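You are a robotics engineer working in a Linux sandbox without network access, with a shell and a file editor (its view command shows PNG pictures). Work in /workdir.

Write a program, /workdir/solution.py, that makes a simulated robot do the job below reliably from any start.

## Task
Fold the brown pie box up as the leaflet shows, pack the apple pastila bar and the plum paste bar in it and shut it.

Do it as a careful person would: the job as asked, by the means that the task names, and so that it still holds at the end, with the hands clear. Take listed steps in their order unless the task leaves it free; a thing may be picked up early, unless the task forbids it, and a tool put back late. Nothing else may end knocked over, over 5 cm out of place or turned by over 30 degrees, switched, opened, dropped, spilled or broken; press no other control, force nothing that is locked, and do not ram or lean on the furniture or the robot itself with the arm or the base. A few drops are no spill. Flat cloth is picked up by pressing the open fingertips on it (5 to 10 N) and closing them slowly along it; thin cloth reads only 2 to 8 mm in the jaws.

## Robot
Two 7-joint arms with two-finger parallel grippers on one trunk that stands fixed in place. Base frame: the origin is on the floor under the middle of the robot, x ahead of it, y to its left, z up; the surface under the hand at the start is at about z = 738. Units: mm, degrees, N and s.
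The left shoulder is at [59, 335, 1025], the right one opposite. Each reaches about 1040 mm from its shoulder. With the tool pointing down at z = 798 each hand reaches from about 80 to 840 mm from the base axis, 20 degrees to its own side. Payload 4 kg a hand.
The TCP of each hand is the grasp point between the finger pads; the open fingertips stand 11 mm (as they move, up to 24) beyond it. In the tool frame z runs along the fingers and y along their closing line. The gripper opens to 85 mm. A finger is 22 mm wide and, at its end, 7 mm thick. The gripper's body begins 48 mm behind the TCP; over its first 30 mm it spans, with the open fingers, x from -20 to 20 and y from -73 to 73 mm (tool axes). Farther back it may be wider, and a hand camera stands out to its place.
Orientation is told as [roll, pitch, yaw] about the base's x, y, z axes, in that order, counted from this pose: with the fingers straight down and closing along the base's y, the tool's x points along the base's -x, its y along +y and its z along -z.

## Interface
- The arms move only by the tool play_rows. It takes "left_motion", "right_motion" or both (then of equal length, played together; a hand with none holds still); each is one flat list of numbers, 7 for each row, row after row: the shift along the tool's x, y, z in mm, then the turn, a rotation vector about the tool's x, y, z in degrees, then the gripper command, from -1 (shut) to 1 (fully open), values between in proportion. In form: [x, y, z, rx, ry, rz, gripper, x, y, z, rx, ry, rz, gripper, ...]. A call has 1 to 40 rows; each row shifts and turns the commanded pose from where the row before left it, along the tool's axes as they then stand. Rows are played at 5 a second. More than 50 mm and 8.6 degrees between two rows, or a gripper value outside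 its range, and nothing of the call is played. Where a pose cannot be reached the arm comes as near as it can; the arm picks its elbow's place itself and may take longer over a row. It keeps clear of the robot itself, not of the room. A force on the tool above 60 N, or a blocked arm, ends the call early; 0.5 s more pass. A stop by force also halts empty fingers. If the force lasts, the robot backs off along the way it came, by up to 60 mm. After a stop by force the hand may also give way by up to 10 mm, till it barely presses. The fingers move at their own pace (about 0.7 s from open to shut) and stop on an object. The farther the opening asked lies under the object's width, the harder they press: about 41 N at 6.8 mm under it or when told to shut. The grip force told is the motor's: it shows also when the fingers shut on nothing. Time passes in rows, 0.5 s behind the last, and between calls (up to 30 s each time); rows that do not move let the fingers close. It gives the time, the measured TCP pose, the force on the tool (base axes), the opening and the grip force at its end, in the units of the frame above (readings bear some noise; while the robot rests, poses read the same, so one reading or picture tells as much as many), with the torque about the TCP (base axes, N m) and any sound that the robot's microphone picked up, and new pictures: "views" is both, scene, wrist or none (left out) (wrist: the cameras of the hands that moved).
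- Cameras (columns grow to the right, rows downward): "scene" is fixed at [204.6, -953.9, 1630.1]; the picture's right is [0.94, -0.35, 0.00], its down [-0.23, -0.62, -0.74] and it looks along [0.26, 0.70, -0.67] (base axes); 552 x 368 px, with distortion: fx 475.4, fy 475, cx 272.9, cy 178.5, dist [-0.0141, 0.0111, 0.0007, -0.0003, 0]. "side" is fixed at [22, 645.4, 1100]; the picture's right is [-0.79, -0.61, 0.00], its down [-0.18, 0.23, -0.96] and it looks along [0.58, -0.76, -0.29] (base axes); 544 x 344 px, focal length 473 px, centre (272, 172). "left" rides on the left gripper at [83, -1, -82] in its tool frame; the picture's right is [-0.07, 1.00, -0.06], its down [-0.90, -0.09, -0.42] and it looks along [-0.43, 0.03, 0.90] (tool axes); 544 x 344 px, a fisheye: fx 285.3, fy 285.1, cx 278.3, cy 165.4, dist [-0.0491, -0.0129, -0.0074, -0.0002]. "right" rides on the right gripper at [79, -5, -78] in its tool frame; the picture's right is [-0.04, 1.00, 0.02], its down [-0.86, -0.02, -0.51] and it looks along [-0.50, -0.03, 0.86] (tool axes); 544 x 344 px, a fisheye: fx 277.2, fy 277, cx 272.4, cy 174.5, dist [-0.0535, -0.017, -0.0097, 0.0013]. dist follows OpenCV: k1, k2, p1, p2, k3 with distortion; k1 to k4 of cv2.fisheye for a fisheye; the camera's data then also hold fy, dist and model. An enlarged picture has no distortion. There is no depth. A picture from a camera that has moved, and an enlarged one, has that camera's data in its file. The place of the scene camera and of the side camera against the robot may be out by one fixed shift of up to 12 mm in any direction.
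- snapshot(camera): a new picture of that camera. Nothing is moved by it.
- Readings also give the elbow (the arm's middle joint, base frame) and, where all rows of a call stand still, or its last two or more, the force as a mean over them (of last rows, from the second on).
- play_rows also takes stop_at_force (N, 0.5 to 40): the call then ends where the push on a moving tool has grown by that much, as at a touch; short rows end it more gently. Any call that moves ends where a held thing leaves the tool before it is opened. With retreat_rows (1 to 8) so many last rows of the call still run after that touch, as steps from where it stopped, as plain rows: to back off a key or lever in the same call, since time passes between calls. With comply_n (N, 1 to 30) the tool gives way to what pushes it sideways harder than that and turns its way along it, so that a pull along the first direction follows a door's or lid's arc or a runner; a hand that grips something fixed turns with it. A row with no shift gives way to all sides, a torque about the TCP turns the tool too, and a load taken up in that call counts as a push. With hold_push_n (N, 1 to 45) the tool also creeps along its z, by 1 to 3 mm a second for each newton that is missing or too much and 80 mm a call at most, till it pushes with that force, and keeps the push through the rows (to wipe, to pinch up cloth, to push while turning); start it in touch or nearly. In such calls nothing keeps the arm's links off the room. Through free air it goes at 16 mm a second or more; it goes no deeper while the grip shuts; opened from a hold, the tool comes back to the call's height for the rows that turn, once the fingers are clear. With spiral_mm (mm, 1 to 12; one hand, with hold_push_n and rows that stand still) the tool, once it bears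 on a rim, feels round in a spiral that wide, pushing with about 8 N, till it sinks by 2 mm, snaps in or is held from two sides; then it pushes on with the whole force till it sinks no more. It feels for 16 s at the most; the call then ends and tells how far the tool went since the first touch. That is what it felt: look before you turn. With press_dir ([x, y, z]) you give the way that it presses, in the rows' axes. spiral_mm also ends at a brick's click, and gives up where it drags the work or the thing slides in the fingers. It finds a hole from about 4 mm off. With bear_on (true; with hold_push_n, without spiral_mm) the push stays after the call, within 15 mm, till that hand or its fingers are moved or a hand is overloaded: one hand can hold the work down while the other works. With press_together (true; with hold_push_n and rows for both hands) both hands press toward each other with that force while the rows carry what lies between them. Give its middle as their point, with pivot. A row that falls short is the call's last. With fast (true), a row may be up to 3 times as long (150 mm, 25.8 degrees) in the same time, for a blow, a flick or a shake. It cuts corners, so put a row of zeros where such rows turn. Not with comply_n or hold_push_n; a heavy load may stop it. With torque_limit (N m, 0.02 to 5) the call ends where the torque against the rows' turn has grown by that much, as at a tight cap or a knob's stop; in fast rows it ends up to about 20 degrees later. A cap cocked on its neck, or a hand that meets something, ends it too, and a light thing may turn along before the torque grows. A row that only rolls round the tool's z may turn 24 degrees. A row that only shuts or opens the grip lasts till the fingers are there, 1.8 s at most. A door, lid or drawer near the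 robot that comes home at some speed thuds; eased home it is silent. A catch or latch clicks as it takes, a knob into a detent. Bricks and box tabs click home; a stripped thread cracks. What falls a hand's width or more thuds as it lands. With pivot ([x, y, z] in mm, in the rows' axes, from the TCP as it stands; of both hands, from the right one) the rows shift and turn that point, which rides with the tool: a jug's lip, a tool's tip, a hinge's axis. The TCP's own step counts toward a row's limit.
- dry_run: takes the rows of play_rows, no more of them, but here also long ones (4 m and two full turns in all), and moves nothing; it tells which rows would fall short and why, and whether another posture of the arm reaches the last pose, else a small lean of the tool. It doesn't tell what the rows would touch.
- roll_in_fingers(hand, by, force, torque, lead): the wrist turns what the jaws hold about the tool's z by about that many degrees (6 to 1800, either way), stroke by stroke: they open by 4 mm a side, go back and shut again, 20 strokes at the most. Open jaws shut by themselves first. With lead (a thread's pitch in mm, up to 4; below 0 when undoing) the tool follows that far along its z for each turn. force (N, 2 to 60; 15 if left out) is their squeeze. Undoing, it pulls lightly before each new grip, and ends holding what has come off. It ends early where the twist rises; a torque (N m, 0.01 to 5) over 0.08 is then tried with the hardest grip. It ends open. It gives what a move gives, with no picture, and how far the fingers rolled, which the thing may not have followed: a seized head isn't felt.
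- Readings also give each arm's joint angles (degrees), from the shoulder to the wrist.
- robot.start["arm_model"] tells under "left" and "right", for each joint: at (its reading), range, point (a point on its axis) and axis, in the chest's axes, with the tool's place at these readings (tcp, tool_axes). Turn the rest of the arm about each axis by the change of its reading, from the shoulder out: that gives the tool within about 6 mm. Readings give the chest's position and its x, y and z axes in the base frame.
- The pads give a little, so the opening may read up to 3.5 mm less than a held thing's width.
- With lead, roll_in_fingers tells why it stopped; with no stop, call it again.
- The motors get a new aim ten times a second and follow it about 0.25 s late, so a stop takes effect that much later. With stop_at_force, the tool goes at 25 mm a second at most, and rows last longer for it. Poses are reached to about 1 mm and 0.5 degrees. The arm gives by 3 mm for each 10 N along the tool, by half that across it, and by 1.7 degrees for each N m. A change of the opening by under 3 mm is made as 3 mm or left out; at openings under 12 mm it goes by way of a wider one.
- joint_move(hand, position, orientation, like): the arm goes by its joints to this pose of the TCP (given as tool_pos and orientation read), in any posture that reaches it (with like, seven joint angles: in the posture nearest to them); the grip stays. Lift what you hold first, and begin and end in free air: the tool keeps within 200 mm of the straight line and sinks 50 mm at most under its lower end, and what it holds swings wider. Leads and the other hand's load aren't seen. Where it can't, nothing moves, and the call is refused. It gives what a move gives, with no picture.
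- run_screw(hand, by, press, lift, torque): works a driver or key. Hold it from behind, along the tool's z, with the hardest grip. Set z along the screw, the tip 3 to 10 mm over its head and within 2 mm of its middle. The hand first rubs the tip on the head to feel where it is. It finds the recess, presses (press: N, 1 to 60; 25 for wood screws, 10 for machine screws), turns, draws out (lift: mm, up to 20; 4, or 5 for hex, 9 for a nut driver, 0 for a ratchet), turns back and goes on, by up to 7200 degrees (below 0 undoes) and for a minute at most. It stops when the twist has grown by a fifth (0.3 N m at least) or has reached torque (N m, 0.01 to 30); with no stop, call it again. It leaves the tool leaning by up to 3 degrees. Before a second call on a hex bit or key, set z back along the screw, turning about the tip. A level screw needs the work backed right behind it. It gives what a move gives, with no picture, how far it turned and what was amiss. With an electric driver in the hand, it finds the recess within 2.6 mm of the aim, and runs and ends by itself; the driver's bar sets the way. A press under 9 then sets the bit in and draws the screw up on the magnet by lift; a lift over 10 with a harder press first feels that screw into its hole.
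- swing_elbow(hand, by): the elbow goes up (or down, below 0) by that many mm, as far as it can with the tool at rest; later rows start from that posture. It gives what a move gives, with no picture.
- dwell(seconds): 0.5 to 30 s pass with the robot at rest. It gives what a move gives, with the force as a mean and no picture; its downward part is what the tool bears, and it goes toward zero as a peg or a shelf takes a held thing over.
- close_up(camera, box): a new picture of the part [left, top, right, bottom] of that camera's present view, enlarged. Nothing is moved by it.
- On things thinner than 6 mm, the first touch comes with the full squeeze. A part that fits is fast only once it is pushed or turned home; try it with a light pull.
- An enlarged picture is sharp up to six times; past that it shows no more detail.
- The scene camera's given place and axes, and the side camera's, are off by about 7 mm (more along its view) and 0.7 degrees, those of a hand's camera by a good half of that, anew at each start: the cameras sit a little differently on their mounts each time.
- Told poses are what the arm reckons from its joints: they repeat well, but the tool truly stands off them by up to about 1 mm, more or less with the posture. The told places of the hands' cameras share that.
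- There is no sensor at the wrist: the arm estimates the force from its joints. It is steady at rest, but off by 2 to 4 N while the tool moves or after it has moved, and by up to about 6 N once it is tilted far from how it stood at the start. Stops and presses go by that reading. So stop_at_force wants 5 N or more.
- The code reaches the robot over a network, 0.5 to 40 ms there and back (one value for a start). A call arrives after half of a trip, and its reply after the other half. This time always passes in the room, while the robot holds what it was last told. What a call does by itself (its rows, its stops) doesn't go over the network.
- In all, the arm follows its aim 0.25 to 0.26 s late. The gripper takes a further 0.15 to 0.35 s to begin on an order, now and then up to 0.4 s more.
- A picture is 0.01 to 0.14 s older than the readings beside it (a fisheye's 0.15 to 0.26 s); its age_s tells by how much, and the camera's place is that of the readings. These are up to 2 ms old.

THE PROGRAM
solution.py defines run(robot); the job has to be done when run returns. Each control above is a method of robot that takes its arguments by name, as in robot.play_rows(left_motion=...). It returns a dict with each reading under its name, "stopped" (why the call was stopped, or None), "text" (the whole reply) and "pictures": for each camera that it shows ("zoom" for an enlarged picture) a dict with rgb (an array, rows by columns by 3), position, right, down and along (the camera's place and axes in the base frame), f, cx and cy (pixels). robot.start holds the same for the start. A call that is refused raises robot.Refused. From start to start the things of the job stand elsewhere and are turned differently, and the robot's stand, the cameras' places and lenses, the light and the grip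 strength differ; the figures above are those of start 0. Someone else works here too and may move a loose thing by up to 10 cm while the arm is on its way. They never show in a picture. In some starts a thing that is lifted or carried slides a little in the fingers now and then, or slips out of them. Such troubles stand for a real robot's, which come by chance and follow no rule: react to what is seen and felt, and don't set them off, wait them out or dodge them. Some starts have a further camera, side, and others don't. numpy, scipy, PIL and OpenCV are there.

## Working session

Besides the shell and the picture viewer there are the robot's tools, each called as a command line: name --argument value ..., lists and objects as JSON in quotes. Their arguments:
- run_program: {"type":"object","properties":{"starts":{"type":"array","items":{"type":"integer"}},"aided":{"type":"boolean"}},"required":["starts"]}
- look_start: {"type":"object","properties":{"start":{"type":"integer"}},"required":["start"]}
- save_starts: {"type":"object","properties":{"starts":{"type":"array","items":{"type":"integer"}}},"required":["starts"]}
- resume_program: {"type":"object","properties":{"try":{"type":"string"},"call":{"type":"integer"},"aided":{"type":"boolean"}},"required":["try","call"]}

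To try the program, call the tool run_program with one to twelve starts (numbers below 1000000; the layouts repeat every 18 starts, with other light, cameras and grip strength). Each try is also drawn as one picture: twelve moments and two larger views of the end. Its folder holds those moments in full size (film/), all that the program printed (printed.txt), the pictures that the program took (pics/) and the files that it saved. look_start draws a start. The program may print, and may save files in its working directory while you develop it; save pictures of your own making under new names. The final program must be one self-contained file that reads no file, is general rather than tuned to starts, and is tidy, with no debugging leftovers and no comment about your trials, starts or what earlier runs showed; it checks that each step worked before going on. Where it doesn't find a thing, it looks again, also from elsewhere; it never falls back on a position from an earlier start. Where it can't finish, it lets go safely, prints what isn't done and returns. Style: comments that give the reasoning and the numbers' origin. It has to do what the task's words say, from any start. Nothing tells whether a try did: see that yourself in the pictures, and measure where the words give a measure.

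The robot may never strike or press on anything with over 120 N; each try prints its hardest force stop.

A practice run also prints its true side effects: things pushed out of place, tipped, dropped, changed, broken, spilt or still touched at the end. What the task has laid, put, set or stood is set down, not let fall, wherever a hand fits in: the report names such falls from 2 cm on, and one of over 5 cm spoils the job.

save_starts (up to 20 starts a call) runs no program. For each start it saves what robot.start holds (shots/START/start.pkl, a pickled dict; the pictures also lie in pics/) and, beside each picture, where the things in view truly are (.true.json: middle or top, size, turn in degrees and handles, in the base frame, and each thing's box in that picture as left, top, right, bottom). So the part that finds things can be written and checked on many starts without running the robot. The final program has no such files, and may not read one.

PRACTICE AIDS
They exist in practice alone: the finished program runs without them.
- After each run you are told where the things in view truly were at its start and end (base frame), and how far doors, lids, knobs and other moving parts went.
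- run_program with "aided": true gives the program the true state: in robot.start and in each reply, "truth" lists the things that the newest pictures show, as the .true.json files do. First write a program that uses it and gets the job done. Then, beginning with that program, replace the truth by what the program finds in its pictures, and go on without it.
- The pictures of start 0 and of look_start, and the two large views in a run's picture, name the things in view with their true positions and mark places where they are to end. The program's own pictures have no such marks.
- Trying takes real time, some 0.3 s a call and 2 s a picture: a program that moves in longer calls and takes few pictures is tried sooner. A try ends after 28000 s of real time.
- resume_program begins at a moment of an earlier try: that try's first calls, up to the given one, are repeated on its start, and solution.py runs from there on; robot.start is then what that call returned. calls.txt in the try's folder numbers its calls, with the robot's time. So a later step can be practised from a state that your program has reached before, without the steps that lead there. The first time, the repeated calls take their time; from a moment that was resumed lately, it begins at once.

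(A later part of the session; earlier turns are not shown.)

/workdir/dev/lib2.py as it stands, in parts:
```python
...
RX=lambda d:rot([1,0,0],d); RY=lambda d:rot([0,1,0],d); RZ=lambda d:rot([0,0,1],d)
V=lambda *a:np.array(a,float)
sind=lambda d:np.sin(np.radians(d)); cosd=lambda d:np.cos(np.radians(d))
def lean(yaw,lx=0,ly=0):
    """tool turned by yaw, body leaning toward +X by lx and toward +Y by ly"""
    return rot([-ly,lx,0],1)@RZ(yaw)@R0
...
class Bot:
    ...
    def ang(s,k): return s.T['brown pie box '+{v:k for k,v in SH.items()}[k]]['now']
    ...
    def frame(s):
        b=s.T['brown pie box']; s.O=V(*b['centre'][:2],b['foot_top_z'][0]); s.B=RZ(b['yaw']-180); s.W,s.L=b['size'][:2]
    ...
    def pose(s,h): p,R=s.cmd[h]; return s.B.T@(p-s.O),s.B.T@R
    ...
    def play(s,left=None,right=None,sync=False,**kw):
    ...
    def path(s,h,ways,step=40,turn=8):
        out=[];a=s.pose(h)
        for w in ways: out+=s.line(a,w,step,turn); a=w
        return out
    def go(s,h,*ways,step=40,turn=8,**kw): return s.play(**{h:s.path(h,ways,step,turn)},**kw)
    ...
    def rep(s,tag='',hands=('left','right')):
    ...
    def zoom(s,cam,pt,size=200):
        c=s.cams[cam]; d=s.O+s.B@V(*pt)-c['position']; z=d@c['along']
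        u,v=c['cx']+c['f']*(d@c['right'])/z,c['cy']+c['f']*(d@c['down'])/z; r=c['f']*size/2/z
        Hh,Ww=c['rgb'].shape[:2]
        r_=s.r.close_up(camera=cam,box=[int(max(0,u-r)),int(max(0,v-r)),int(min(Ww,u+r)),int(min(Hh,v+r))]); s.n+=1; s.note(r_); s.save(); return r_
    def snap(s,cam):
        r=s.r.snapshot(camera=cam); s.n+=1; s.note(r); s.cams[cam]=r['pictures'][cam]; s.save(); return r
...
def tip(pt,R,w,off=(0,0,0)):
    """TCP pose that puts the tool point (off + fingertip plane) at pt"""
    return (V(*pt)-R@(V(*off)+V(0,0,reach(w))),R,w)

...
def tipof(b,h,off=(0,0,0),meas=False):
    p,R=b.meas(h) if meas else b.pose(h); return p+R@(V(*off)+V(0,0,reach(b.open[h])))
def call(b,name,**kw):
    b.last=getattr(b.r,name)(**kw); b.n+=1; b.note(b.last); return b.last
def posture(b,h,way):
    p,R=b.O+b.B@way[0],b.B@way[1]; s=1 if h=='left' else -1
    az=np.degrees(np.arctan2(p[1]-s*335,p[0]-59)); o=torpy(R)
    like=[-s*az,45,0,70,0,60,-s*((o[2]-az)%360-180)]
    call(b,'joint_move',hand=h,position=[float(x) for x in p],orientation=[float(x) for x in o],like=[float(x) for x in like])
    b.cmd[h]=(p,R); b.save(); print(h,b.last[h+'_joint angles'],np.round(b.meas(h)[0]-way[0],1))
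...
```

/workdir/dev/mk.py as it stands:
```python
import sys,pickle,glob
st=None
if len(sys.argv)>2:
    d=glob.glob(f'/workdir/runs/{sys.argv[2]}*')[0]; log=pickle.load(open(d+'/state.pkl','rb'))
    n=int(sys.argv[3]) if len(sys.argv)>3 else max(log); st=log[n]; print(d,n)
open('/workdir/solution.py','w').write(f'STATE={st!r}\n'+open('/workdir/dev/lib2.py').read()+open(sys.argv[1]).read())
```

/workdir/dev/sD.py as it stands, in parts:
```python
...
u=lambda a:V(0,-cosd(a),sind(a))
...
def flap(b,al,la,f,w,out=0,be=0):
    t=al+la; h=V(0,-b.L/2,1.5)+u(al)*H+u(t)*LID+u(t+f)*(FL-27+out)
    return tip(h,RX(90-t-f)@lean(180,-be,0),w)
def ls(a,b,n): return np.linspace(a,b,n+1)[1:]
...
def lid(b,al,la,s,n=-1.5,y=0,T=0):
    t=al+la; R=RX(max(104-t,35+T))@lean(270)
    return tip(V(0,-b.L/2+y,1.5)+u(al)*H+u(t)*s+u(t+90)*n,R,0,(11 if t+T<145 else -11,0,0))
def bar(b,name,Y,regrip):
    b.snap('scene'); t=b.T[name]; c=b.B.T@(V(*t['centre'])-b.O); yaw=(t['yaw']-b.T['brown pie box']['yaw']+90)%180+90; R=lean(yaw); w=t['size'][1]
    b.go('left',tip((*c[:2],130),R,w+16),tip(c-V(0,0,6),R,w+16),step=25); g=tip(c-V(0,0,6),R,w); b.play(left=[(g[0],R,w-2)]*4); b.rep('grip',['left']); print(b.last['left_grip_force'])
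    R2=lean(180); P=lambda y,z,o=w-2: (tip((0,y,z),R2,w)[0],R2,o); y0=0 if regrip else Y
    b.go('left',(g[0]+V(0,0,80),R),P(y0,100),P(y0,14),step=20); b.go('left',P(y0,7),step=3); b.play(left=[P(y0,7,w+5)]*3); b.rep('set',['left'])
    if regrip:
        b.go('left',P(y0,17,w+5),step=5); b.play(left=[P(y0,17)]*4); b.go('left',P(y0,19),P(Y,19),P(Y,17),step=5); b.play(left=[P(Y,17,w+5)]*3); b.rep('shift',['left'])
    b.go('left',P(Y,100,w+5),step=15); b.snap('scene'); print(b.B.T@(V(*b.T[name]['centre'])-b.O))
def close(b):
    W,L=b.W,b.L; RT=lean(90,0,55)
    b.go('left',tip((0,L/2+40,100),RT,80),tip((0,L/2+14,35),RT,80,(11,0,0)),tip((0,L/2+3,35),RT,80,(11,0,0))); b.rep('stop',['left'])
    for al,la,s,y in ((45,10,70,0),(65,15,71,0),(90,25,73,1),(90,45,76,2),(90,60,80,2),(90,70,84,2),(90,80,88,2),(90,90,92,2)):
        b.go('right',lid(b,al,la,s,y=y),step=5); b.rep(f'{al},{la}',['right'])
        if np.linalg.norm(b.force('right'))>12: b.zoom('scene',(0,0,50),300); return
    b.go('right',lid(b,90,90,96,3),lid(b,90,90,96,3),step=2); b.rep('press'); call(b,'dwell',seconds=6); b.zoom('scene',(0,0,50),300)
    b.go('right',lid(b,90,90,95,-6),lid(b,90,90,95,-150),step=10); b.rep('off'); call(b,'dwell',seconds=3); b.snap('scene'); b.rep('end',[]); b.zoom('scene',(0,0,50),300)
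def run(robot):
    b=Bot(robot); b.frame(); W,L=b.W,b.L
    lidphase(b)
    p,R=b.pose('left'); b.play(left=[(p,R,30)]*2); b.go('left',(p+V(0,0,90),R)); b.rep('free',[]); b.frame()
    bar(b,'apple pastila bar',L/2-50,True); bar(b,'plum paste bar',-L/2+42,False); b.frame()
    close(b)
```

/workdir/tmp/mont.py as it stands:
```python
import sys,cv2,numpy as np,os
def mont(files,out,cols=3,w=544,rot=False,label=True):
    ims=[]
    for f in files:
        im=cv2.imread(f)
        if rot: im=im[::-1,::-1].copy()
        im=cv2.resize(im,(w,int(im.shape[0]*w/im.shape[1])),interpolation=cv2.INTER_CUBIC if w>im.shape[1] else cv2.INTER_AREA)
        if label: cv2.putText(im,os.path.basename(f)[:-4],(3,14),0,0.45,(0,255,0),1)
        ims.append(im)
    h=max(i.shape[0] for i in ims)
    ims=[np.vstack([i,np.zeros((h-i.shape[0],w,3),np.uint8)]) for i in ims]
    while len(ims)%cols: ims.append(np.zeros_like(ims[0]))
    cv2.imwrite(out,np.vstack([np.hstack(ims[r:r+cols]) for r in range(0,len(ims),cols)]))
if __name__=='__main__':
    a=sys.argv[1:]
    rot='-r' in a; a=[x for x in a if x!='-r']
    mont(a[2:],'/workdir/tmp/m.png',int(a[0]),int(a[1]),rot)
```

View /workdir/tmp/m.png

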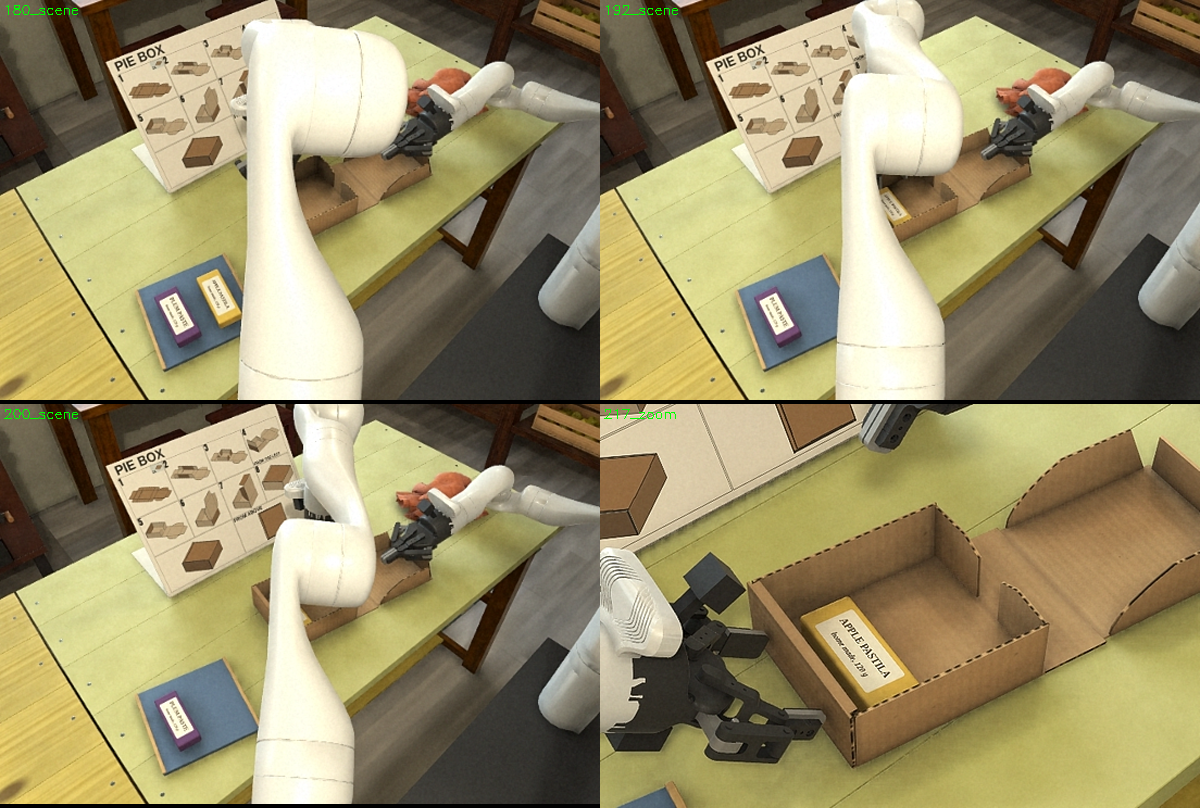

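```bash
cd /workdir; python3 - <<'E'
s=open('dev/sD.py').read()
s=s[:s.index('def run(robot)')]
s+='''def run(robot):
    b=Bot(robot); W,L=b.W,b.L; RF=lean(180,-12,0); G=tip((0,L/2-3.5,24),RF,0); T=28
    def tilt(way,t):
        c=V(0,L/2+1.5,0); Q=RX(-t); return (c+Q@(way[0]-c),Q@way[1],way[2])
    ts=np.linspace(T,0,12)
    b.go('right',tip((-60,-L/2-H-LID-90,110),lean(180,0,-40),0),tip((0,-L/2-H-LID-70,60),lean(270,0,-70),0))
    b.play(left=[tilt(G,t) for t in np.linspace(0,T,10)]); b.rep('tilt',['left'])
    b.go('right',tilt(lid(b,-2,0,70,-15,0,T),T),tilt(lid(b,0,0,70,T=T),T),step=20); b.rep('under'); b.snap('scene')
    b.play(left=[tilt(G,t) for t in ts],right=[tilt(lid(b,(T-t)*1.2,(T-t)*.3,70,T=t),t) for t in ts]); b.rep('down')
    b.play(right=[lid(b,al,la,s) for al,la,s in ls((T*1.2,T*.3,70),(90,22,74),16)]+[lid(b,90,22,74)]*22); b.rep('up')
    b.play(right=[lid(b,al,la,74) for al,la in ls((90,22),(24,4),16)]); b.rep('rest')
    p,R=b.pose('left'); b.play(left=[(p,R,30)]*2); b.go('left',(p+V(0,0,90),R)); b.rep('free',[]); b.frame()
    bar(b,'apple pastila bar',L/2-50,True); bar(b,'plum paste bar',-L/2+42,False); b.frame()
    close(b)
'''
open('dev/sE.py','w').write(s)
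E
python3 - <<'E'
import sys; sys.path.insert(0,'/workdir/dev')
STATE=None
exec(open('/workdir/dev/lib2.py').read()); exec(open('/workdir/dev/sE.py').read())
class B: W=148;L=167
b=B()
def tilt(way,t):
    c=V(0,167/2+1.5,0); Q=RX(-t); return (c+Q@(way[0]-c),Q@way[1],way[2])
for w in (tilt(lid(b,-2,0,70,-15,0,28),28),tilt(lid(b,0,0,70,T=28),28),lid(b,33,8,70),lid(b,90,22,74),lid(b,90,90,92),tip((0,-365,60),lean(270,0,-70),0)):
    print(np.round(w[0]),np.round(w[1][:,2],2),np.round(w[1][:,0],2))
E
python3 dev/mk.py dev/sE.py 040 129
```

```text
[  -0. -211.  117.] [ 0.    0.98 -0.21] [0.   0.21 0.98]
[  -0. -203.  134.] [ 0.    0.97 -0.24] [0.   0.24 0.97]
[  -0. -213.   79.] [ 0.    0.89 -0.45] [0.   0.45 0.89]
[ -0. -80. 142.] [ 0.    0.57 -0.82] [0.   0.82 0.57]
[ 0.  4. 87.] [ 0.    0.57 -0.82] [0.   0.82 0.57]
[   0. -388.   68.] [ 0.    0.94 -0.34] [0.   0.34 0.94]
/workdir/runs/040_start16 129
```

```bash
cd /workdir; sed -i 's/LID-70,60),lean(270,0,-70)/LID-70,85),lean(270,0,-70)/' dev/sE.py; python3 dev/mk.py dev/sE.py 040 129
```

```text
/workdir/runs/040_start16 129
```

resume_program --try "040_start16" --call 129 --aided true

```text
start 16: the program ran to its end; ended at 493 s after 46 calls; force stops 0; side effects: none; picture: runs/041_start16/film.png
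truly, at the start (base frame, mm): brown pie box middle [550.0, -223.0, 742.0], turned 166.0 degrees; apple pastila bar middle [498.0, 128.0, 761.0], turned 167.0 degrees; brown pie box inside top [550.0, -225.0, 743.0], turned 166.0 degrees; plum paste bar middle [519.0, 204.0, 761.0], turned 170.0 degrees; sweets board middle [517.0, 166.0, 747.0], turned 75.0 degrees; brown pie box right side middle [450.0, -199.0, 742.0], turned to -0.0 degrees (shut 90.0, open 0.0); brown pie box right back ear middle [424.0, -306.0, 742.0], turned to 0.0 degrees (shut 90.0, open 0.0); brown pie box back wall middle [524.0, -333.0, 742.0], turned to -0.0 degrees (shut 90.0, open 0.0); brown pie box right front ear middle [476.0, -93.0, 742.0], turned to -0.0 degrees (shut 90.0, open 0.0); brown pie box left side middle [651.0, -248.0, 742.0], turned to -0.0 degrees (shut 90.0, open 0.0); brown pie box front wall middle [577.0, -114.0, 742.0], turned to -0.0 degrees (shut 90.0, open 0.0); brown pie box left back ear middle [625.0, -354.0, 742.0], turned to 0.0 degrees (shut 90.0, open 0.0); brown pie box right lid wing middle [408.0, -420.0, 742.0], turned to 0.0 degrees (shut 90.0, open 0.0); brown pie box lid middle [499.0, -438.0, 742.0], turned to 0.0 degrees (shut 90.0, open 0.0); brown pie box wall top middle [584.0, -82.0, 742.0], turned to -0.0 degrees (shut 90.0, open 0.0); brown pie box inner wall middle [592.0, -51.0, 742.0], turned to 0.0 degrees (shut 90.0, open 0.0)
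truly, at the end (base frame, mm): brown pie box middle [562.0, -141.0, 742.0], turned 168.0 degrees; apple pastila bar middle [571.0, -109.0, 754.0], turned 168.0 degrees; brown pie box inside top [562.0, -143.0, 743.0], turned 168.0 degrees; plum paste bar middle [518.0, 203.0, 761.0], turned 170.0 degrees; brown pie box front wall middle [579.0, -59.0, 771.0], turned to 89.5 degrees (shut 90.0, open 0.0); brown pie box inner wall middle [578.0, -66.0, 772.0], turned to 94.4 degrees (shut 90.0, open 0.0); brown pie box wall top middle [579.0, -62.0, 800.0], turned to 84.9 degrees (shut 90.0, open 0.0); brown pie box left front ear middle [624.0, -72.0, 771.0], turned to 89.6 degrees (shut 90.0, open 0.0); brown pie box right front ear middle [534.0, -53.0, 771.0], turned to 89.6 degrees (shut 90.0, open 0.0); brown pie box lid flap middle [573.0, -89.0, 859.0], turned to 101.2 degrees (shut 90.0, open 0.0); brown pie box left side middle [635.0, -157.0, 771.0], turned to 89.5 degrees (shut 90.0, open 0.0); brown pie box right side middle [489.0, -126.0, 771.0], turned to 89.5 degrees (shut 90.0, open 0.0); brown pie box lid middle [557.0, -163.0, 840.0], turned to 64.3 degrees (shut 90.0, open 0.0); brown pie box left lid wing middle [629.0, -163.0, 823.0], turned to 87.8 degrees (shut 90.0, open 0.0); brown pie box right lid wing middle [492.0, -134.0, 823.0], turned to 89.8 degrees (shut 90.0, open 0.0); brown pie box left back ear middle [589.0, -230.0, 771.0], turned to 89.2 degrees (shut 90.0, open 0.0)
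truly, parts that move: brown pie box right side turns from 90 (shut) to 0 (open) degrees: -0 at the start, -0 to 89.5 on the way, 89.5 at the end; brown pie box right back ear turns from 90 (shut) to 0 (open) degrees: 0 at the start, 0 to 90 on the way, 90 at the end; brown pie box back wall turns from 90 (shut) to 0 (open) degrees: -0 at the start, -2.5 to 90.4 on the way, 90.4 at the end; brown pie box right front ear turns from 90 (shut) to 0 (open) degrees: -0 at the start, -0 to 89.6 on the way, 89.6 at the end; brown pie box left side turns from 90 (shut) to 0 (open) degrees: -0 at the start, -0 to 89.5 on the way, 89.5 at the end; brown pie box front wall turns from 90 (shut) to 0 (open) degrees: -0 at the start, -0 to 90.4 on the way, 89.5 at the end; brown pie box left back ear turns from 90 (shut) to 0 (open) degrees: 0 at the start, 0 to 90 on the way, 89.2 at the end; brown pie box right lid wing turns from 90 (shut) to 0 (open) degrees: 0 at the start, -0.2 to 166.3 on the way, 89.8 at the end
131 tilt | l e[-2 -1 2] F[-2 -1 0] g10 | bw=2 box[-3, 9, 41] y168 t27
132 under | l e[-2 -1 2] F[-0 -1 -1] g10 | r e[-1 0 -1] F[1 -0 -1] g0 | nw=90 box[-3, 9, 41] y168 t27
134 down | l e[-2 -1 2] F[-1 -0 -2] g10 | r e[-0 -1 -1] F[-1 1 1] g0 | bw=37 lid=1 box[-2, 0, 1] y168 t0
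135 up | l e[-2 -0 1] F[1 0 -0] g10 | r e[-0 -1 -0] F[0 -3 -1] g0 | fbe=90 bw=90 lid=20 box[-3, -1, 1] y168 t0
136 rest | l e[-1 -1 2] F[0 -0 -0] g10 | r e[-1 0 -1] F[0 1 0] g0 | fbe=88 bw=39 lid=7 box[-2, 0, 1] y168 t0
138 free | fw=90 wt=85 box[-2, 0, 1] y168 t0
141 grip | l e[-3 -1 3] F[-0 -0 -0] g44 |  box[0, 0, 2] y168 t0
17.7
144 set | l e[-1 -1 9] F[0 -0 -0] g50 |  box[0, 0, 2] y168 t0
148 shift | l e[-1 -1 1] F[1 -2 1] g50 |  box[0, 2, 2] y168 t0
[ 1.73433092 35.12822364 14.        ]
153 grip | l e[-3 -1 3] F[-1 0 -0] g40 |  box[0, 2, 2] y168 t0
29.1
   >> 154 ['stopped in row 2 (left hand): the held thing left the tool; the commanded pose is now the measured one']
157 set | l e[1 0 -1] F[-0 0 -1] g49 |  box[0, 2, 2] y168 t0
[-115.39176284  331.24725066   21.        ]
160 stop | l e[0 0 -1] F[-0 0 0] g80 |  box[0, 0, 2] y168 t0
161 45,10 | r e[0 0 0] F[-1 -1 -2] g0 | bw=47 box[0, 0, 2] y168 t0
162 65,15 | r e[1 -1 -0] F[-1 -1 -1] g0 | bw=68 lid=9 box[0, 0, 2] y168 t0
163 90,25 | r e[0 -1 -1] F[-1 -1 0] g0 | nbe=90 fbe=90 bw=90 lid=22 box[0, 2, 4] y168 t1
164 90,45 | r e[-0 -1 -0] F[-1 -2 0] g0 | lid=44 box[0, 2, 2] y168 t0
165 90,60 | r e[0 -0 -1] F[-3 -1 0] g0 | lid=60 fwg=87 box[0, 2, 2] y168 t0
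166 90,70 | r e[0 -0 0] F[-0 -2 3] g0 | lid=69 box[0, 2, 2] y168 t0
167 90,80 | r e[0 1 0] F[-1 -1 1] g0 | lid=80 box[0, 2, 2] y168 t0
168 90,90 | r e[0 0 1] F[-0 -0 4] g0 | lid=89 box[0, 2, 2] y168 t0
169 press | l e[0 0 -1] F[-1 2 0] g80 | r e[-0 1 0] F[-1 -1 3] g0 | ns=89 lid=92 box[0, 2, 2] y168 t0
172 off | l e[0 0 -1] F[-1 2 0] g80 | r e[0 0 0] F[-0 0 0] g0 | lid=65 box[0, 2, 2] y168 t0
174 end |  box[0, 2, 2] y168 t0
```

```bash
cd /workdir; ls runs/041_start16/pics; python3 tmp/mont.py 2 600 $(ls runs/041_start16/pics/*zoom.png)
```

```text
176_scene.json
176_scene.png
182_scene.json
182_scene.png
193_scene.json
193_scene.png
194_scene.json
194_scene.png
202_scene.json
202_scene.png
215_zoom.json
215_zoom.png
218_scene.json
218_scene.png
219_zoom.json
219_zoom.png
```

View /workdir/tmp/m.png

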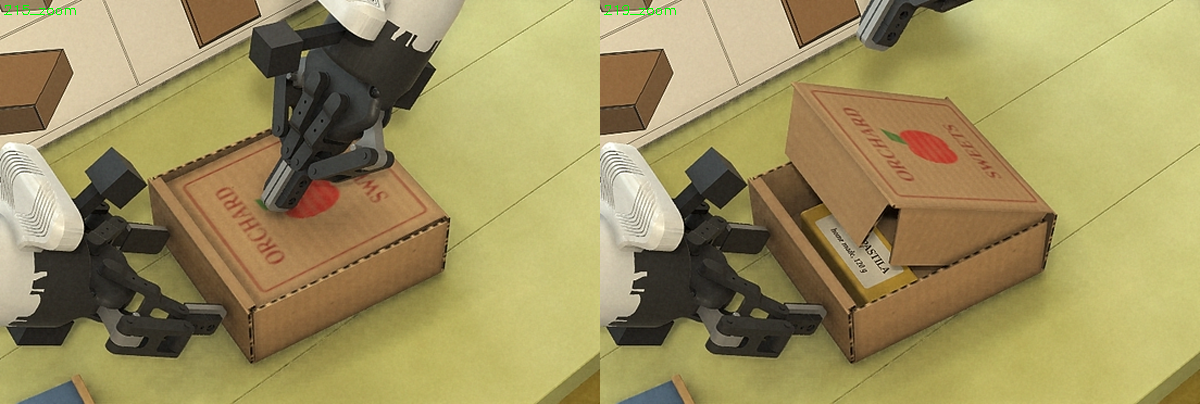

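```bash
cd /workdir; python3 - <<'E'
s=open('dev/sD.py').read()
s=s[:s.index('def bar(b')]
s+='''def bar(b,name,Y,regrip):
    for k in range(3):
        b.snap('scene'); t=b.T[name]; c=b.B.T@(V(*t['centre'])-b.O); yaw=(t['yaw']-b.T['brown pie box']['yaw']+90)%180+90; R=lean(yaw); w=t['size'][1]
        b.go('left',tip((*c[:2],130),R,w+16),tip(c-V(0,0,6),R,w+16),step=25); g=tip(c-V(0,0,6),R,w); b.play(left=[(g[0],R,w-2)]*4,views='wrist'); b.rep('grip',['left']); print(b.last['left_grip_force'],c)
        b.go('left',(g[0]+V(0,0,10),R),step=3,views='wrist'); b.rep('lift',['left']); print(b.last['left_grip_force'],b.T[name]['centre'])
        b.go('left',(g[0]+V(0,0,80),R),step=15)
        if b.last['left_grip_force']>5: break
    R2=lean(180); P=lambda y,z,o=w-2: (tip((0,y,z),R2,w)[0],R2,o); y0=0 if regrip else Y
    b.go('left',P(y0,100),P(y0,14),step=20); b.go('left',P(y0,7),step=3); b.play(left=[P(y0,7,w+5)]*3); b.rep('set',['left'])
    if regrip:
        b.go('left',P(y0,17,w+5),step=5); b.play(left=[P(y0,17)]*4); b.go('left',P(y0,19),P(Y,19),P(Y,17),step=5); b.play(left=[P(Y,17,w+5)]*3); b.rep('shift',['left'])
    b.go('left',P(Y,100,w+5),step=15); b.snap('scene'); print(b.B.T@(V(*b.T[name]['centre'])-b.O))
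def close(b):
    W,L=b.W,b.L; RT=lean(90,0,55)
    b.go('left',tip((0,L/2+40,100),RT,60),tip((0,L/2+14,35),RT,60,(11,0,0)),tip((0,L/2+3,35),RT,60,(11,0,0))); b.rep('stop',['left'])
    l1=np.degrees(np.arccos((FL+20)/LID)); l2=np.degrees(np.arccos((FL-16)/LID))
    for al,la,s,y in ((45,10,70,0),(65,15,71,0),(90,25,73,1),(90,45,76,2),(90,l1,80,2)):
        b.go('right',lid(b,al,la,s,y=y),step=5)
    b.rep('half',['right'])
    RS=lean(90,-12,8)
    def end(la,f): return V(0,-L/2+2,1.5+H)+u(90+la)*LID+u(90+la+f)*FL+u(la+f)*1.5
    def horn(p): return tip(p,RS,24,(11,0,0))
    b.go('left',tip((0,L/2+60,50),RT,24),horn(end(l1,40)+V(0,20,-18)),step=20)
    for f in (40,60,80,102):
        b.go('left',*[horn(end(l1,g)+V(0,-2.5,-18)) for g in (f-10,f)],step=4); b.rep(f'tuck{f}')
    b.zoom('scene',(0,0,50),300)
    las=ls(l1,l2,10); z=tipof(b,'left',(11,0,0))[2]
    b.play(left=[horn(V(0,min(end(la,102)[1],L/2-11),z)) for la in las],right=[lid(b,90,la,80+(la-l1)*.4,y=2) for la in las]); b.rep('in'); b.zoom('scene',(0,0,50),300)
    b.go('left',horn(V(0,L/2+5,z+5)),horn(V(0,L/2+60,z+30)),step=8); b.rep('out',['right'])
    b.go('right',lid(b,90,82,89,y=2),lid(b,90,90,92,y=2),lid(b,90,90,96,3),lid(b,90,90,96,3),step=3); b.rep('press'); call(b,'dwell',seconds=5); b.zoom('scene',(0,0,50),300)
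    b.go('right',lid(b,90,90,95,-6),lid(b,90,90,95,-150),step=10); b.rep('off'); call(b,'dwell',seconds=20); b.snap('scene'); b.rep('end',[]); print(b.ang('lid'),b.ang('flap')); b.zoom('scene',(0,0,50),300)
def run(robot):
    b=Bot(robot); W,L=b.W,b.L; RF=lean(180,-12,0); G=tip((0,L/2-3.5,24),RF,0); T=28
    def tilt(way,t):
        c=V(0,L/2+1.5,0); Q=RX(-t); return (c+Q@(way[0]-c),Q@way[1],way[2])
    ts=np.linspace(T,0,12)
    b.play(right=[flap(b,1,0,f,0) for f in ls(100,55,7)]+[flap(b,1,0,55,24)]*2); b.go('right',flap(b,1,0,55,24,70),step=20); b.rep('flap',[])
    R=lean(90)
    for s in (1,-1):
        def at(x,n): return tip(V(s*(W/2-5.5+x),-L/2-H-72,1.5+n),R,0,(0,7*s,0))
        def arc(a,r=37): return at(r*cosd(a)+1.5*sind(a),r*sind(a)-1.5*cosd(a))
        b.go('right',at(48,90),at(48,18),step=25)
        b.go('right',at(25,24),at(6,33),*[arc(a) for a in (100,115,130,145,160,176)],at(-39,-1),at(-39,-1),step=6); b.rep('over')
        b.go('right',arc(135),arc(115),arc(90),at(20,50),at(20,90),step=10); b.rep('off',[])
    b.go('right',tip((-60,-L/2-H-LID-90,110),lean(180,0,-40),0),tip((0,-L/2-H-LID-70,85),lean(270,0,-70),0))
    b.play(left=[tilt(G,t) for t in np.linspace(0,T,10)]); b.rep('tilt',['left'])
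    b.go('right',tilt(lid(b,-2,0,70,-15,0,T),T),tilt(lid(b,0,0,70,T=T),T),step=20)
    b.play(left=[tilt(G,t) for t in ts],right=[tilt(lid(b,(T-t)*1.2,(T-t)*.3,70,T=t),t) for t in ts]); b.rep('down')
    p,R=b.pose('left'); b.play(left=[(p,R,30)]*2); b.go('left',(p+V(0,0,90),R)); b.rep('free',[]); b.frame()
    bar(b,'plum paste bar',L/2-50,True); bar(b,'apple pastila bar',-L/2+42,False); b.frame()
    close(b)
'''
open('dev/sF.py','w').write(s)
E
python3 dev/mk.py dev/sF.py 040 117
```

```text
/workdir/runs/040_start16 117
```

resume_program --try "040_start16" --call 117 --aided true

```text
start 16: the program ran to its end; ended at 513 s after 70 calls; force stops 0; side effects: none; picture: runs/042_start16/film.png
truly, at the start (base frame, mm): brown pie box middle [550.0, -223.0, 742.0], turned 166.0 degrees; apple pastila bar middle [498.0, 128.0, 761.0], turned 167.0 degrees; brown pie box inside top [550.0, -225.0, 743.0], turned 166.0 degrees; plum paste bar middle [519.0, 204.0, 761.0], turned 170.0 degrees; sweets board middle [517.0, 166.0, 747.0], turned 75.0 degrees; brown pie box right side middle [450.0, -199.0, 742.0], turned to -0.0 degrees (shut 90.0, open 0.0); brown pie box right back ear middle [424.0, -306.0, 742.0], turned to 0.0 degrees (shut 90.0, open 0.0); brown pie box back wall middle [524.0, -333.0, 742.0], turned to -0.0 degrees (shut 90.0, open 0.0); brown pie box right front ear middle [476.0, -93.0, 742.0], turned to -0.0 degrees (shut 90.0, open 0.0); brown pie box left side middle [651.0, -248.0, 742.0], turned to -0.0 degrees (shut 90.0, open 0.0); brown pie box front wall middle [577.0, -114.0, 742.0], turned to -0.0 degrees (shut 90.0, open 0.0); brown pie box left back ear middle [625.0, -354.0, 742.0], turned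 to 0.0 degrees (shut 90.0, open 0.0); brown pie box right lid wing middle [408.0, -420.0, 742.0], turned to 0.0 degrees (shut 90.0, open 0.0); brown pie box lid middle [499.0, -438.0, 742.0], turned to 0.0 degrees (shut 90.0, open 0.0); brown pie box wall top middle [584.0, -82.0, 742.0], turned to -0.0 degrees (shut 90.0, open 0.0); brown pie box inner wall middle [592.0, -51.0, 742.0], turned to 0.0 degrees (shut 90.0, open 0.0)
truly, at the end (base frame, mm): brown pie box middle [564.0, -131.0, 742.0], turned 168.0 degrees; apple pastila bar middle [556.0, -179.0, 754.0], turned 168.0 degrees; brown pie box inside top [564.0, -132.0, 743.0], turned 168.0 degrees; plum paste bar middle [570.0, -106.0, 754.0], turned 168.0 degrees; brown pie box wall top middle [581.0, -52.0, 800.0], turned to 84.6 degrees (shut 90.0, open 0.0); brown pie box front wall middle [581.0, -48.0, 771.0], turned to 89.5 degrees (shut 90.0, open 0.0); brown pie box inner wall middle [580.0, -55.0, 772.0], turned to 94.7 degrees (shut 90.0, open 0.0); brown pie box lid flap middle [579.0, -59.0, 770.0], turned to 88.0 degrees (shut 90.0, open 0.0); brown pie box right front ear middle [536.0, -42.0, 771.0], turned to 89.6 degrees (shut 90.0, open 0.0); brown pie box lid middle [563.0, -136.0, 797.0], turned to 92.1 degrees (shut 90.0, open 0.0); brown pie box right lid wing middle [495.0, -118.0, 774.0], turned to 89.1 degrees (shut 90.0, open 0.0); brown pie box right side middle [491.0, -115.0, 771.0], turned to 89.5 degrees (shut 90.0, open 0.0); brown pie box left lid wing middle [632.0, -147.0, 774.0], turned to 88.2 degrees (shut 90.0, open 0.0); brown pie box left side middle [637.0, -146.0, 771.0], turned to 89.4 degrees (shut 90.0, open 0.0); sweets board middle [517.0, 166.0, 747.0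], turned 75.0 degrees; brown pie box back wall middle [547.0, -213.0, 771.0], turned to 89.8 degrees (shut 90.0, open 0.0)
truly, parts that move: brown pie box right side turns from 90 (shut) to 0 (open) degrees: -0 at the start, -0 to 89.5 on the way, 89.5 at the end; brown pie box right back ear turns from 90 (shut) to 0 (open) degrees: 0 at the start, 0 to 90.1 on the way, 89.9 at the end; brown pie box back wall turns from 90 (shut) to 0 (open) degrees: -0 at the start, -2.5 to 90.4 on the way, 89.8 at the end; brown pie box right front ear turns from 90 (shut) to 0 (open) degrees: -0 at the start, -0 to 90 on the way, 89.6 at the end; brown pie box left side turns from 90 (shut) to 0 (open) degrees: -0 at the start, -0 to 89.4 on the way, 89.4 at the end; brown pie box front wall turns from 90 (shut) to 0 (open) degrees: -0 at the start, -0 to 90.4 on the way, 89.5 at the end; brown pie box left back ear turns from 90 (shut) to 0 (open) degrees: 0 at the start, 0 to 90.4 on the way, 90.4 at the end; brown pie box right lid wing turns from 90 (shut) to 0 (open) degrees: 0 at the start, -0.2 to 172 on the way, 89.1 at the end
=2 lid=-1 fwg=86 box[-3, -2, 2] y168 t0
124 over | l e[-1 -1 2] F[3 1 -1] g10 | r e[1 2 4] F[-2 0 10] g0 | bw=0 lid=0 nw=172 box[3, 0, 2] y171 t0
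125 off | nw=89 box[-1, -1, 2] y169 t0
127 tilt | l e[-2 -2 2] F[-0 -0 -2] g10 | bw=2 lid=-1 box[-3, 8, 41] y168 t27
129 down | l e[-2 -1 1] F[0 -0 0] g10 | r e[-0 0 -0] F[-1 0 0] g0 | bw=38 lid=1 box[-3, -1, 1] y168 t0
131 free | fw=90 wt=85 bw=31 box[-3, 4, 5] y168 t3
134 grip | l e[-3 -1 3] F[-1 -1 -1] g44 |  box[1, 2, 6] y168 t3
3.6 [-113.58196847  327.54257195   21.        ]
135 lift | l e[-3 -1 3] F[0 1 -2] g44 |  box[1, 2, 6] y168 t3
3.7 [519.0, 203.0, 771.0]
   >> 138 ['heard: thud']
139 grip | l e[-3 -2 3] F[-1 1 -2] g42 |  box[1, 2, 6] y168 t3
0.0 [-113.37405678  326.56442435  101.        ]
140 lift | l e[-3 -2 3] F[1 1 0] g42 |  box[0, 3, 6] y168 t3
0.0 [519.0, 203.0, 761.0]
144 grip | l e[-2 -1 3] F[0 1 -0] g43 |  box[0, 3, 6] y168 t3
6.2 [-113.37405678  326.56442435   21.        ]
145 lift | l e[-3 -1 4] F[-0 1 -4] g43 |  box[0, 3, 6] y168 t3
6.2 [519.0, 203.0, 771.0]
149 set | l e[-2 -1 5] F[1 1 1] g49 | bw=35 box[0, 5, 2] y168 t0
153 shift | l e[-2 -1 1] F[-0 1 1] g49 |  box[1, 7, 2] y168 t0
[ 1.1720067  32.96401675 14.        ]
158 grip | l e[-3 -1 3] F[0 -1 -1] g44 |  box[1, 7, 2] y168 t0
18.5 [-118.32177959  248.83720878   21.        ]
159 lift | l e[-3 -1 3] F[1 -0 -1] g44 |  box[1, 7, 2] y168 t0
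18.1 [498.0, 127.0, 771.0]
163 set | l e[-1 -0 5] F[1 -0 -1] g50 |  box[0, 7, 2] y168 t0
[  2.65549372 -41.35152177  14.        ]
166 stop | l e[-2 -0 1] F[0 1 1] g60 |  box[0, 0, 2] y168 t0
171 half | r e[0 0 0] F[-1 -2 1] g0 | nbe=90 fbe=90 bw=90 lid=62 fwg=87 box[1, 1, 2] y168 t0
173 tuck40 | l e[-1 -1 2] F[0 0 0] g24 | r e[0 0 -0] F[-0 -1 1] g0 |  box[1, 1, 2] y168 t0
174 tuck60 | l e[-2 -1 2] F[-0 2 -1] g24 | r e[0 0 -0] F[-0 -1 1] g0 | flap=65 box[1, 1, 2] y168 t0
175 tuck80 | l e[-2 -1 2] F[-0 -0 -0] g24 | r e[0 -0 -0] F[-0 -2 1] g0 | flap=82 box[1, 1, 2] y168 t0
176 tuck102 | l e[-1 0 3] F[-2 4 4] g24 | r e[0 -0 0] F[0 -2 2] g0 | fw=90 bw=89 lid=64 flap=102 box[1, 1, 2] y168 t0
178 in | l e[-2 -0 3] F[-1 2 3] g24 | r e[0 -0 1] F[1 -2 6] g0 | fw=90 bw=90 lid=75 flap=108 box[1, 2, 2] y168 t0
180 out | r e[0 0 0] F[-0 -0 4] g0 | flap=98 box[1, 2, 2] y168 t0
181 press | l e[-2 -1 2] F[-1 -1 -2] g24 | r e[1 0 1] F[-0 -2 3] g0 | ns=89 lid=92 flap=89 box[1, 2, 2] y168 t0
184 off | l e[-2 -1 2] F[-1 -2 -3] g24 | r e[1 -1 1] F[-0 0 0] g0 |  box[1, 2, 2] y168 t0
186 end |  box[1, 2, 2] y168 t0
92.1 88.0
```

```bash
cd /workdir; python3 tmp/mont.py 2 600 $(ls runs/042_start16/pics/*zoom.png); head -12 runs/042_start16/printed.txt;  python3 -c "
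import json
for l in open('runs/042_start16/readings.txt'):
    r=json.loads(l)
    if 133<=r['n']<=163: print(r['n'],r.get('clock'),r['left_tool_pos'][2],r['left_gripper_width'],r['left_grip_force'],end=' | ')
"
```

```text
119 flap | lid=-2 flap=53 box[-2, -1, 2] y168 t0
121 over | l e[-2 -1 2] F[-3 -0 -0] g10 | r e[0 1 5] F[-0 -0 8] g0 | bw=0 lid=0 fwg=168 box[-8, -1, 2] y165 t0
122 off | bw=2 lid=-1 fwg=86 box[-3, -2, 2] y168 t0
124 over | l e[-1 -1 2] F[3 1 -1] g10 | r e[1 2 4] F[-2 0 10] g0 | bw=0 lid=0 nw=172 box[3, 0, 2] y171 t0
125 off | nw=89 box[-1, -1, 2] y169 t0
127 tilt | l e[-2 -2 2] F[-0 -0 -2] g10 | bw=2 lid=-1 box[-3, 8, 41] y168 t27
129 down | l e[-2 -1 1] F[0 -0 0] g10 | r e[-0 0 -0] F[-1 0 0] g0 | bw=38 lid=1 box[-3, -1, 1] y168 t0
131 free | fw=90 wt=85 bw=31 box[-3, 4, 5] y168 t3
134 grip | l e[-3 -1 3] F[-1 -1 -1] g44 |  box[1, 2, 6] y168 t3
3.6 [-113.58196847  327.54257195   21.        ]
135 lift | l e[-3 -1 3] F[0 1 -2] g44 |  box[1, 2, 6] y168 t3
3.7 [519.0, 203.0, 771.0]
133 396.9 776.6 60.4 0.0 | 134 398.2 780.1 43.6 3.6 | 135 399.5 789.9 43.6 3.7 | 136 401.1 860.4 43.6 4.0 | 137 401.1 860.4 43.6 4.0 | 138 402.4 857.3 60.4 0.1 | 139 403.7 859.8 42.2 0.0 | 140 405.0 870.3 42.2 0.0 | 141 406.6 940.8 42.2 0.1 | 142 406.6 940.8 42.2 0.1 | 143 408.5 776.6 60.4 0.1 | 144 410.5 780.4 43.2 6.2 | 145 411.8 790.6 43.2 6.2 | 146 413.5 860.7 43.2 5.4 | 147 418.6 777.1 43.2 6.3 | 148 419.7 773.8 43.2 6.2 | 149 421.7 773.8 49.2 0.1 | 150 422.8 780.6 49.2 0.0 | 151 424.3 780.5 43.6 4.7 | 152 426.6 781.4 43.6 4.6 | 153 428.1 780.3 49.2 0.1 | 154 429.8 864.2 49.2 0.0 | 155 429.8 864.2 49.2 0.0 | 156 429.8 864.2 49.2 0.0 | 157 433.4 776.4 60.4 0.1 | 158 434.7 780.4 43.9 18.5 | 159 436.1 790.2 43.9 18.1 | 160 437.6 860.2 43.9 17.4 | 161 442.6 776.0 43.9 18.6 |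 162 443.7 773.7 43.9 18.1 | 163 445.4 773.7 49.5 0.0 | 
```

View /workdir/tmp/m.png

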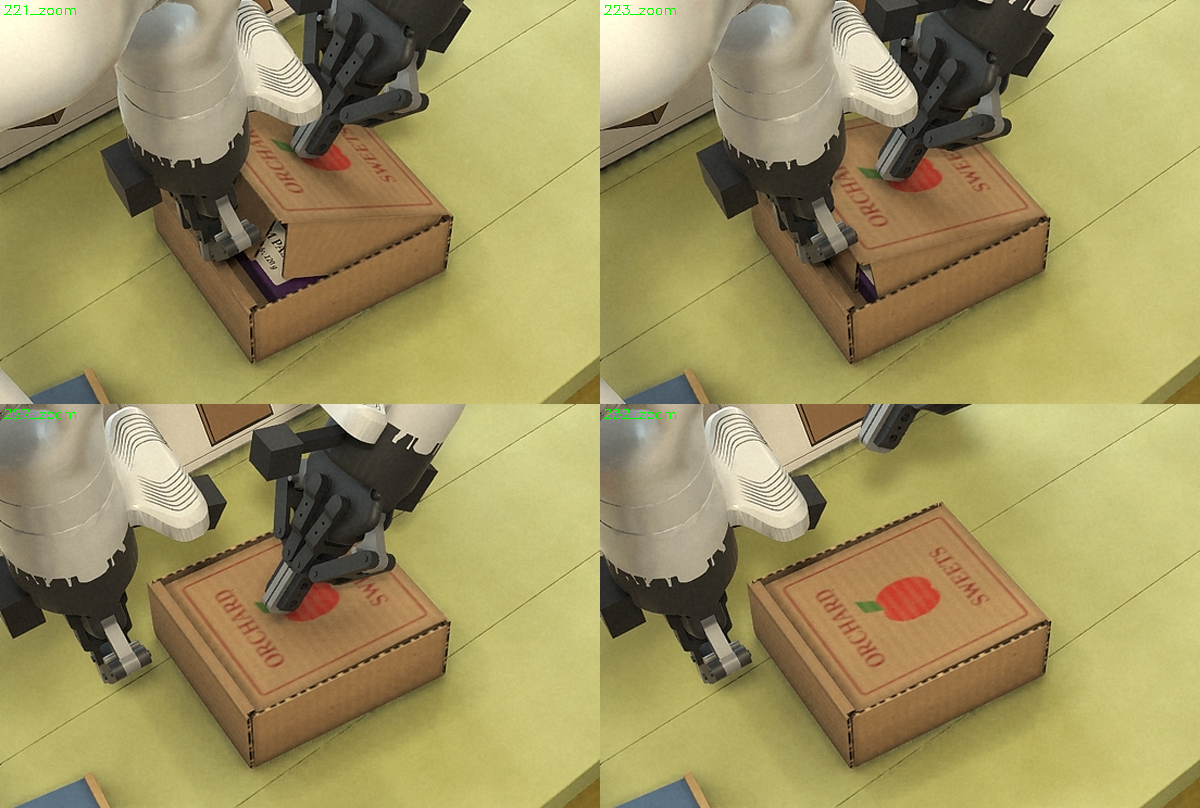

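save_starts --starts '[34,52,1006,18,19,20,22,23,24,25]'

```text
shots/34: start.pkl, pics/000_scene.true.json, pics/000_right.true.json, pics/000_left.true.json, pics/000_side.true.json
shots/52: start.pkl, pics/000_scene.true.json, pics/000_right.true.json, pics/000_left.true.json, pics/000_side.true.json
shots/1006: start.pkl, pics/000_scene.true.json, pics/000_right.true.json, pics/000_left.true.json, pics/000_side.true.json
shots/18: start.pkl, pics/000_scene.true.json, pics/000_right.true.json, pics/000_left.true.json, pics/000_side.true.json
shots/19: start.pkl, pics/000_scene.true.json, pics/000_right.true.json, pics/000_left.true.json, pics/000_side.true.json
shots/20: start.pkl, pics/000_scene.true.json, pics/000_right.true.json, pics/000_left.true.json, pics/000_side.true.json
shots/22: start.pkl, pics/000_scene.true.json, pics/000_right.true.json, pics/000_left.true.json, pics/000_side.true.json
shots/23: start.pkl, pics/000_scene.true.json, pics/000_right.true.json, pics/000_left.true.json, pics/000_side.true.json
shots/24: start.pkl, pics/000_scene.true.json, pics/000_right.true.json, pics/000_left.true.json, pics/000_side.true.json
shots/25: start.pkl, pics/000_scene.true.json, pics/000_right.true.json, pics/000_left.true.json, pics/000_side.true.json
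```

```bash
cd /workdir; cat > dev/sG.py <<'E'
def run(robot):
    b=Bot(robot); b.frame()
    name='plum paste bar'
    t=b.T[name]; c=b.B.T@(V(*t['centre'])-b.O); yaw=(t['yaw']-b.T['brown pie box']['yaw']+90)%180+90; R=lean(yaw); w=t['size'][1]
    posture(b,'left',tip((*c[:2],130),R,60))
    for name,seqs in (('plum paste bar',[(47,43.5),(47,43),(47,42.5),(47,42),(55,43),(55,42.5),(47,41.5),(47,41),(47,40),(47,43),(60,42),(47,43),(47,38),(47,43)]),('apple pastila bar',[(47,43.5),(47,43),(47,42.5),(47,42)])):
        t=b.T[name]; c=b.B.T@(V(*t['centre'])-b.O); yaw=(t['yaw']-b.T['brown pie box']['yaw']+90)%180+90; R=lean(yaw); w=t['size'][1]
        g=tip(c-V(0,0,6),R,w)[0]
        b.go('left',(g+V(0,0,50),R,60),(g,R,60),step=25)
        for seq in seqs:
            o=''
            for x in seq:
                t0=b.last['clock']; b.play(left=[(g,R,x)]*4); o+=f" {x}: {b.last['left_gripper_width']}/{b.last['left_grip_force']} {b.last['clock']-t0:.1f}s"
            b.play(left=[(g+V(0,0,z),R) for z in (2,4,6,6,6,6,6)]); o+=f" up {b.last['left_gripper_width']}/{b.last['left_grip_force']}"
            b.play(left=[(g+V(0,0,z),R) for z in (4,2,0,0)])
            print(name[:5],w,o)
        b.go('left',(g,R,60),(g,R,60),(g,R,60),(g+V(0,0,50),R,60))
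E
python3 dev/mk.py dev/sG.py
```

```text
(no output)
```

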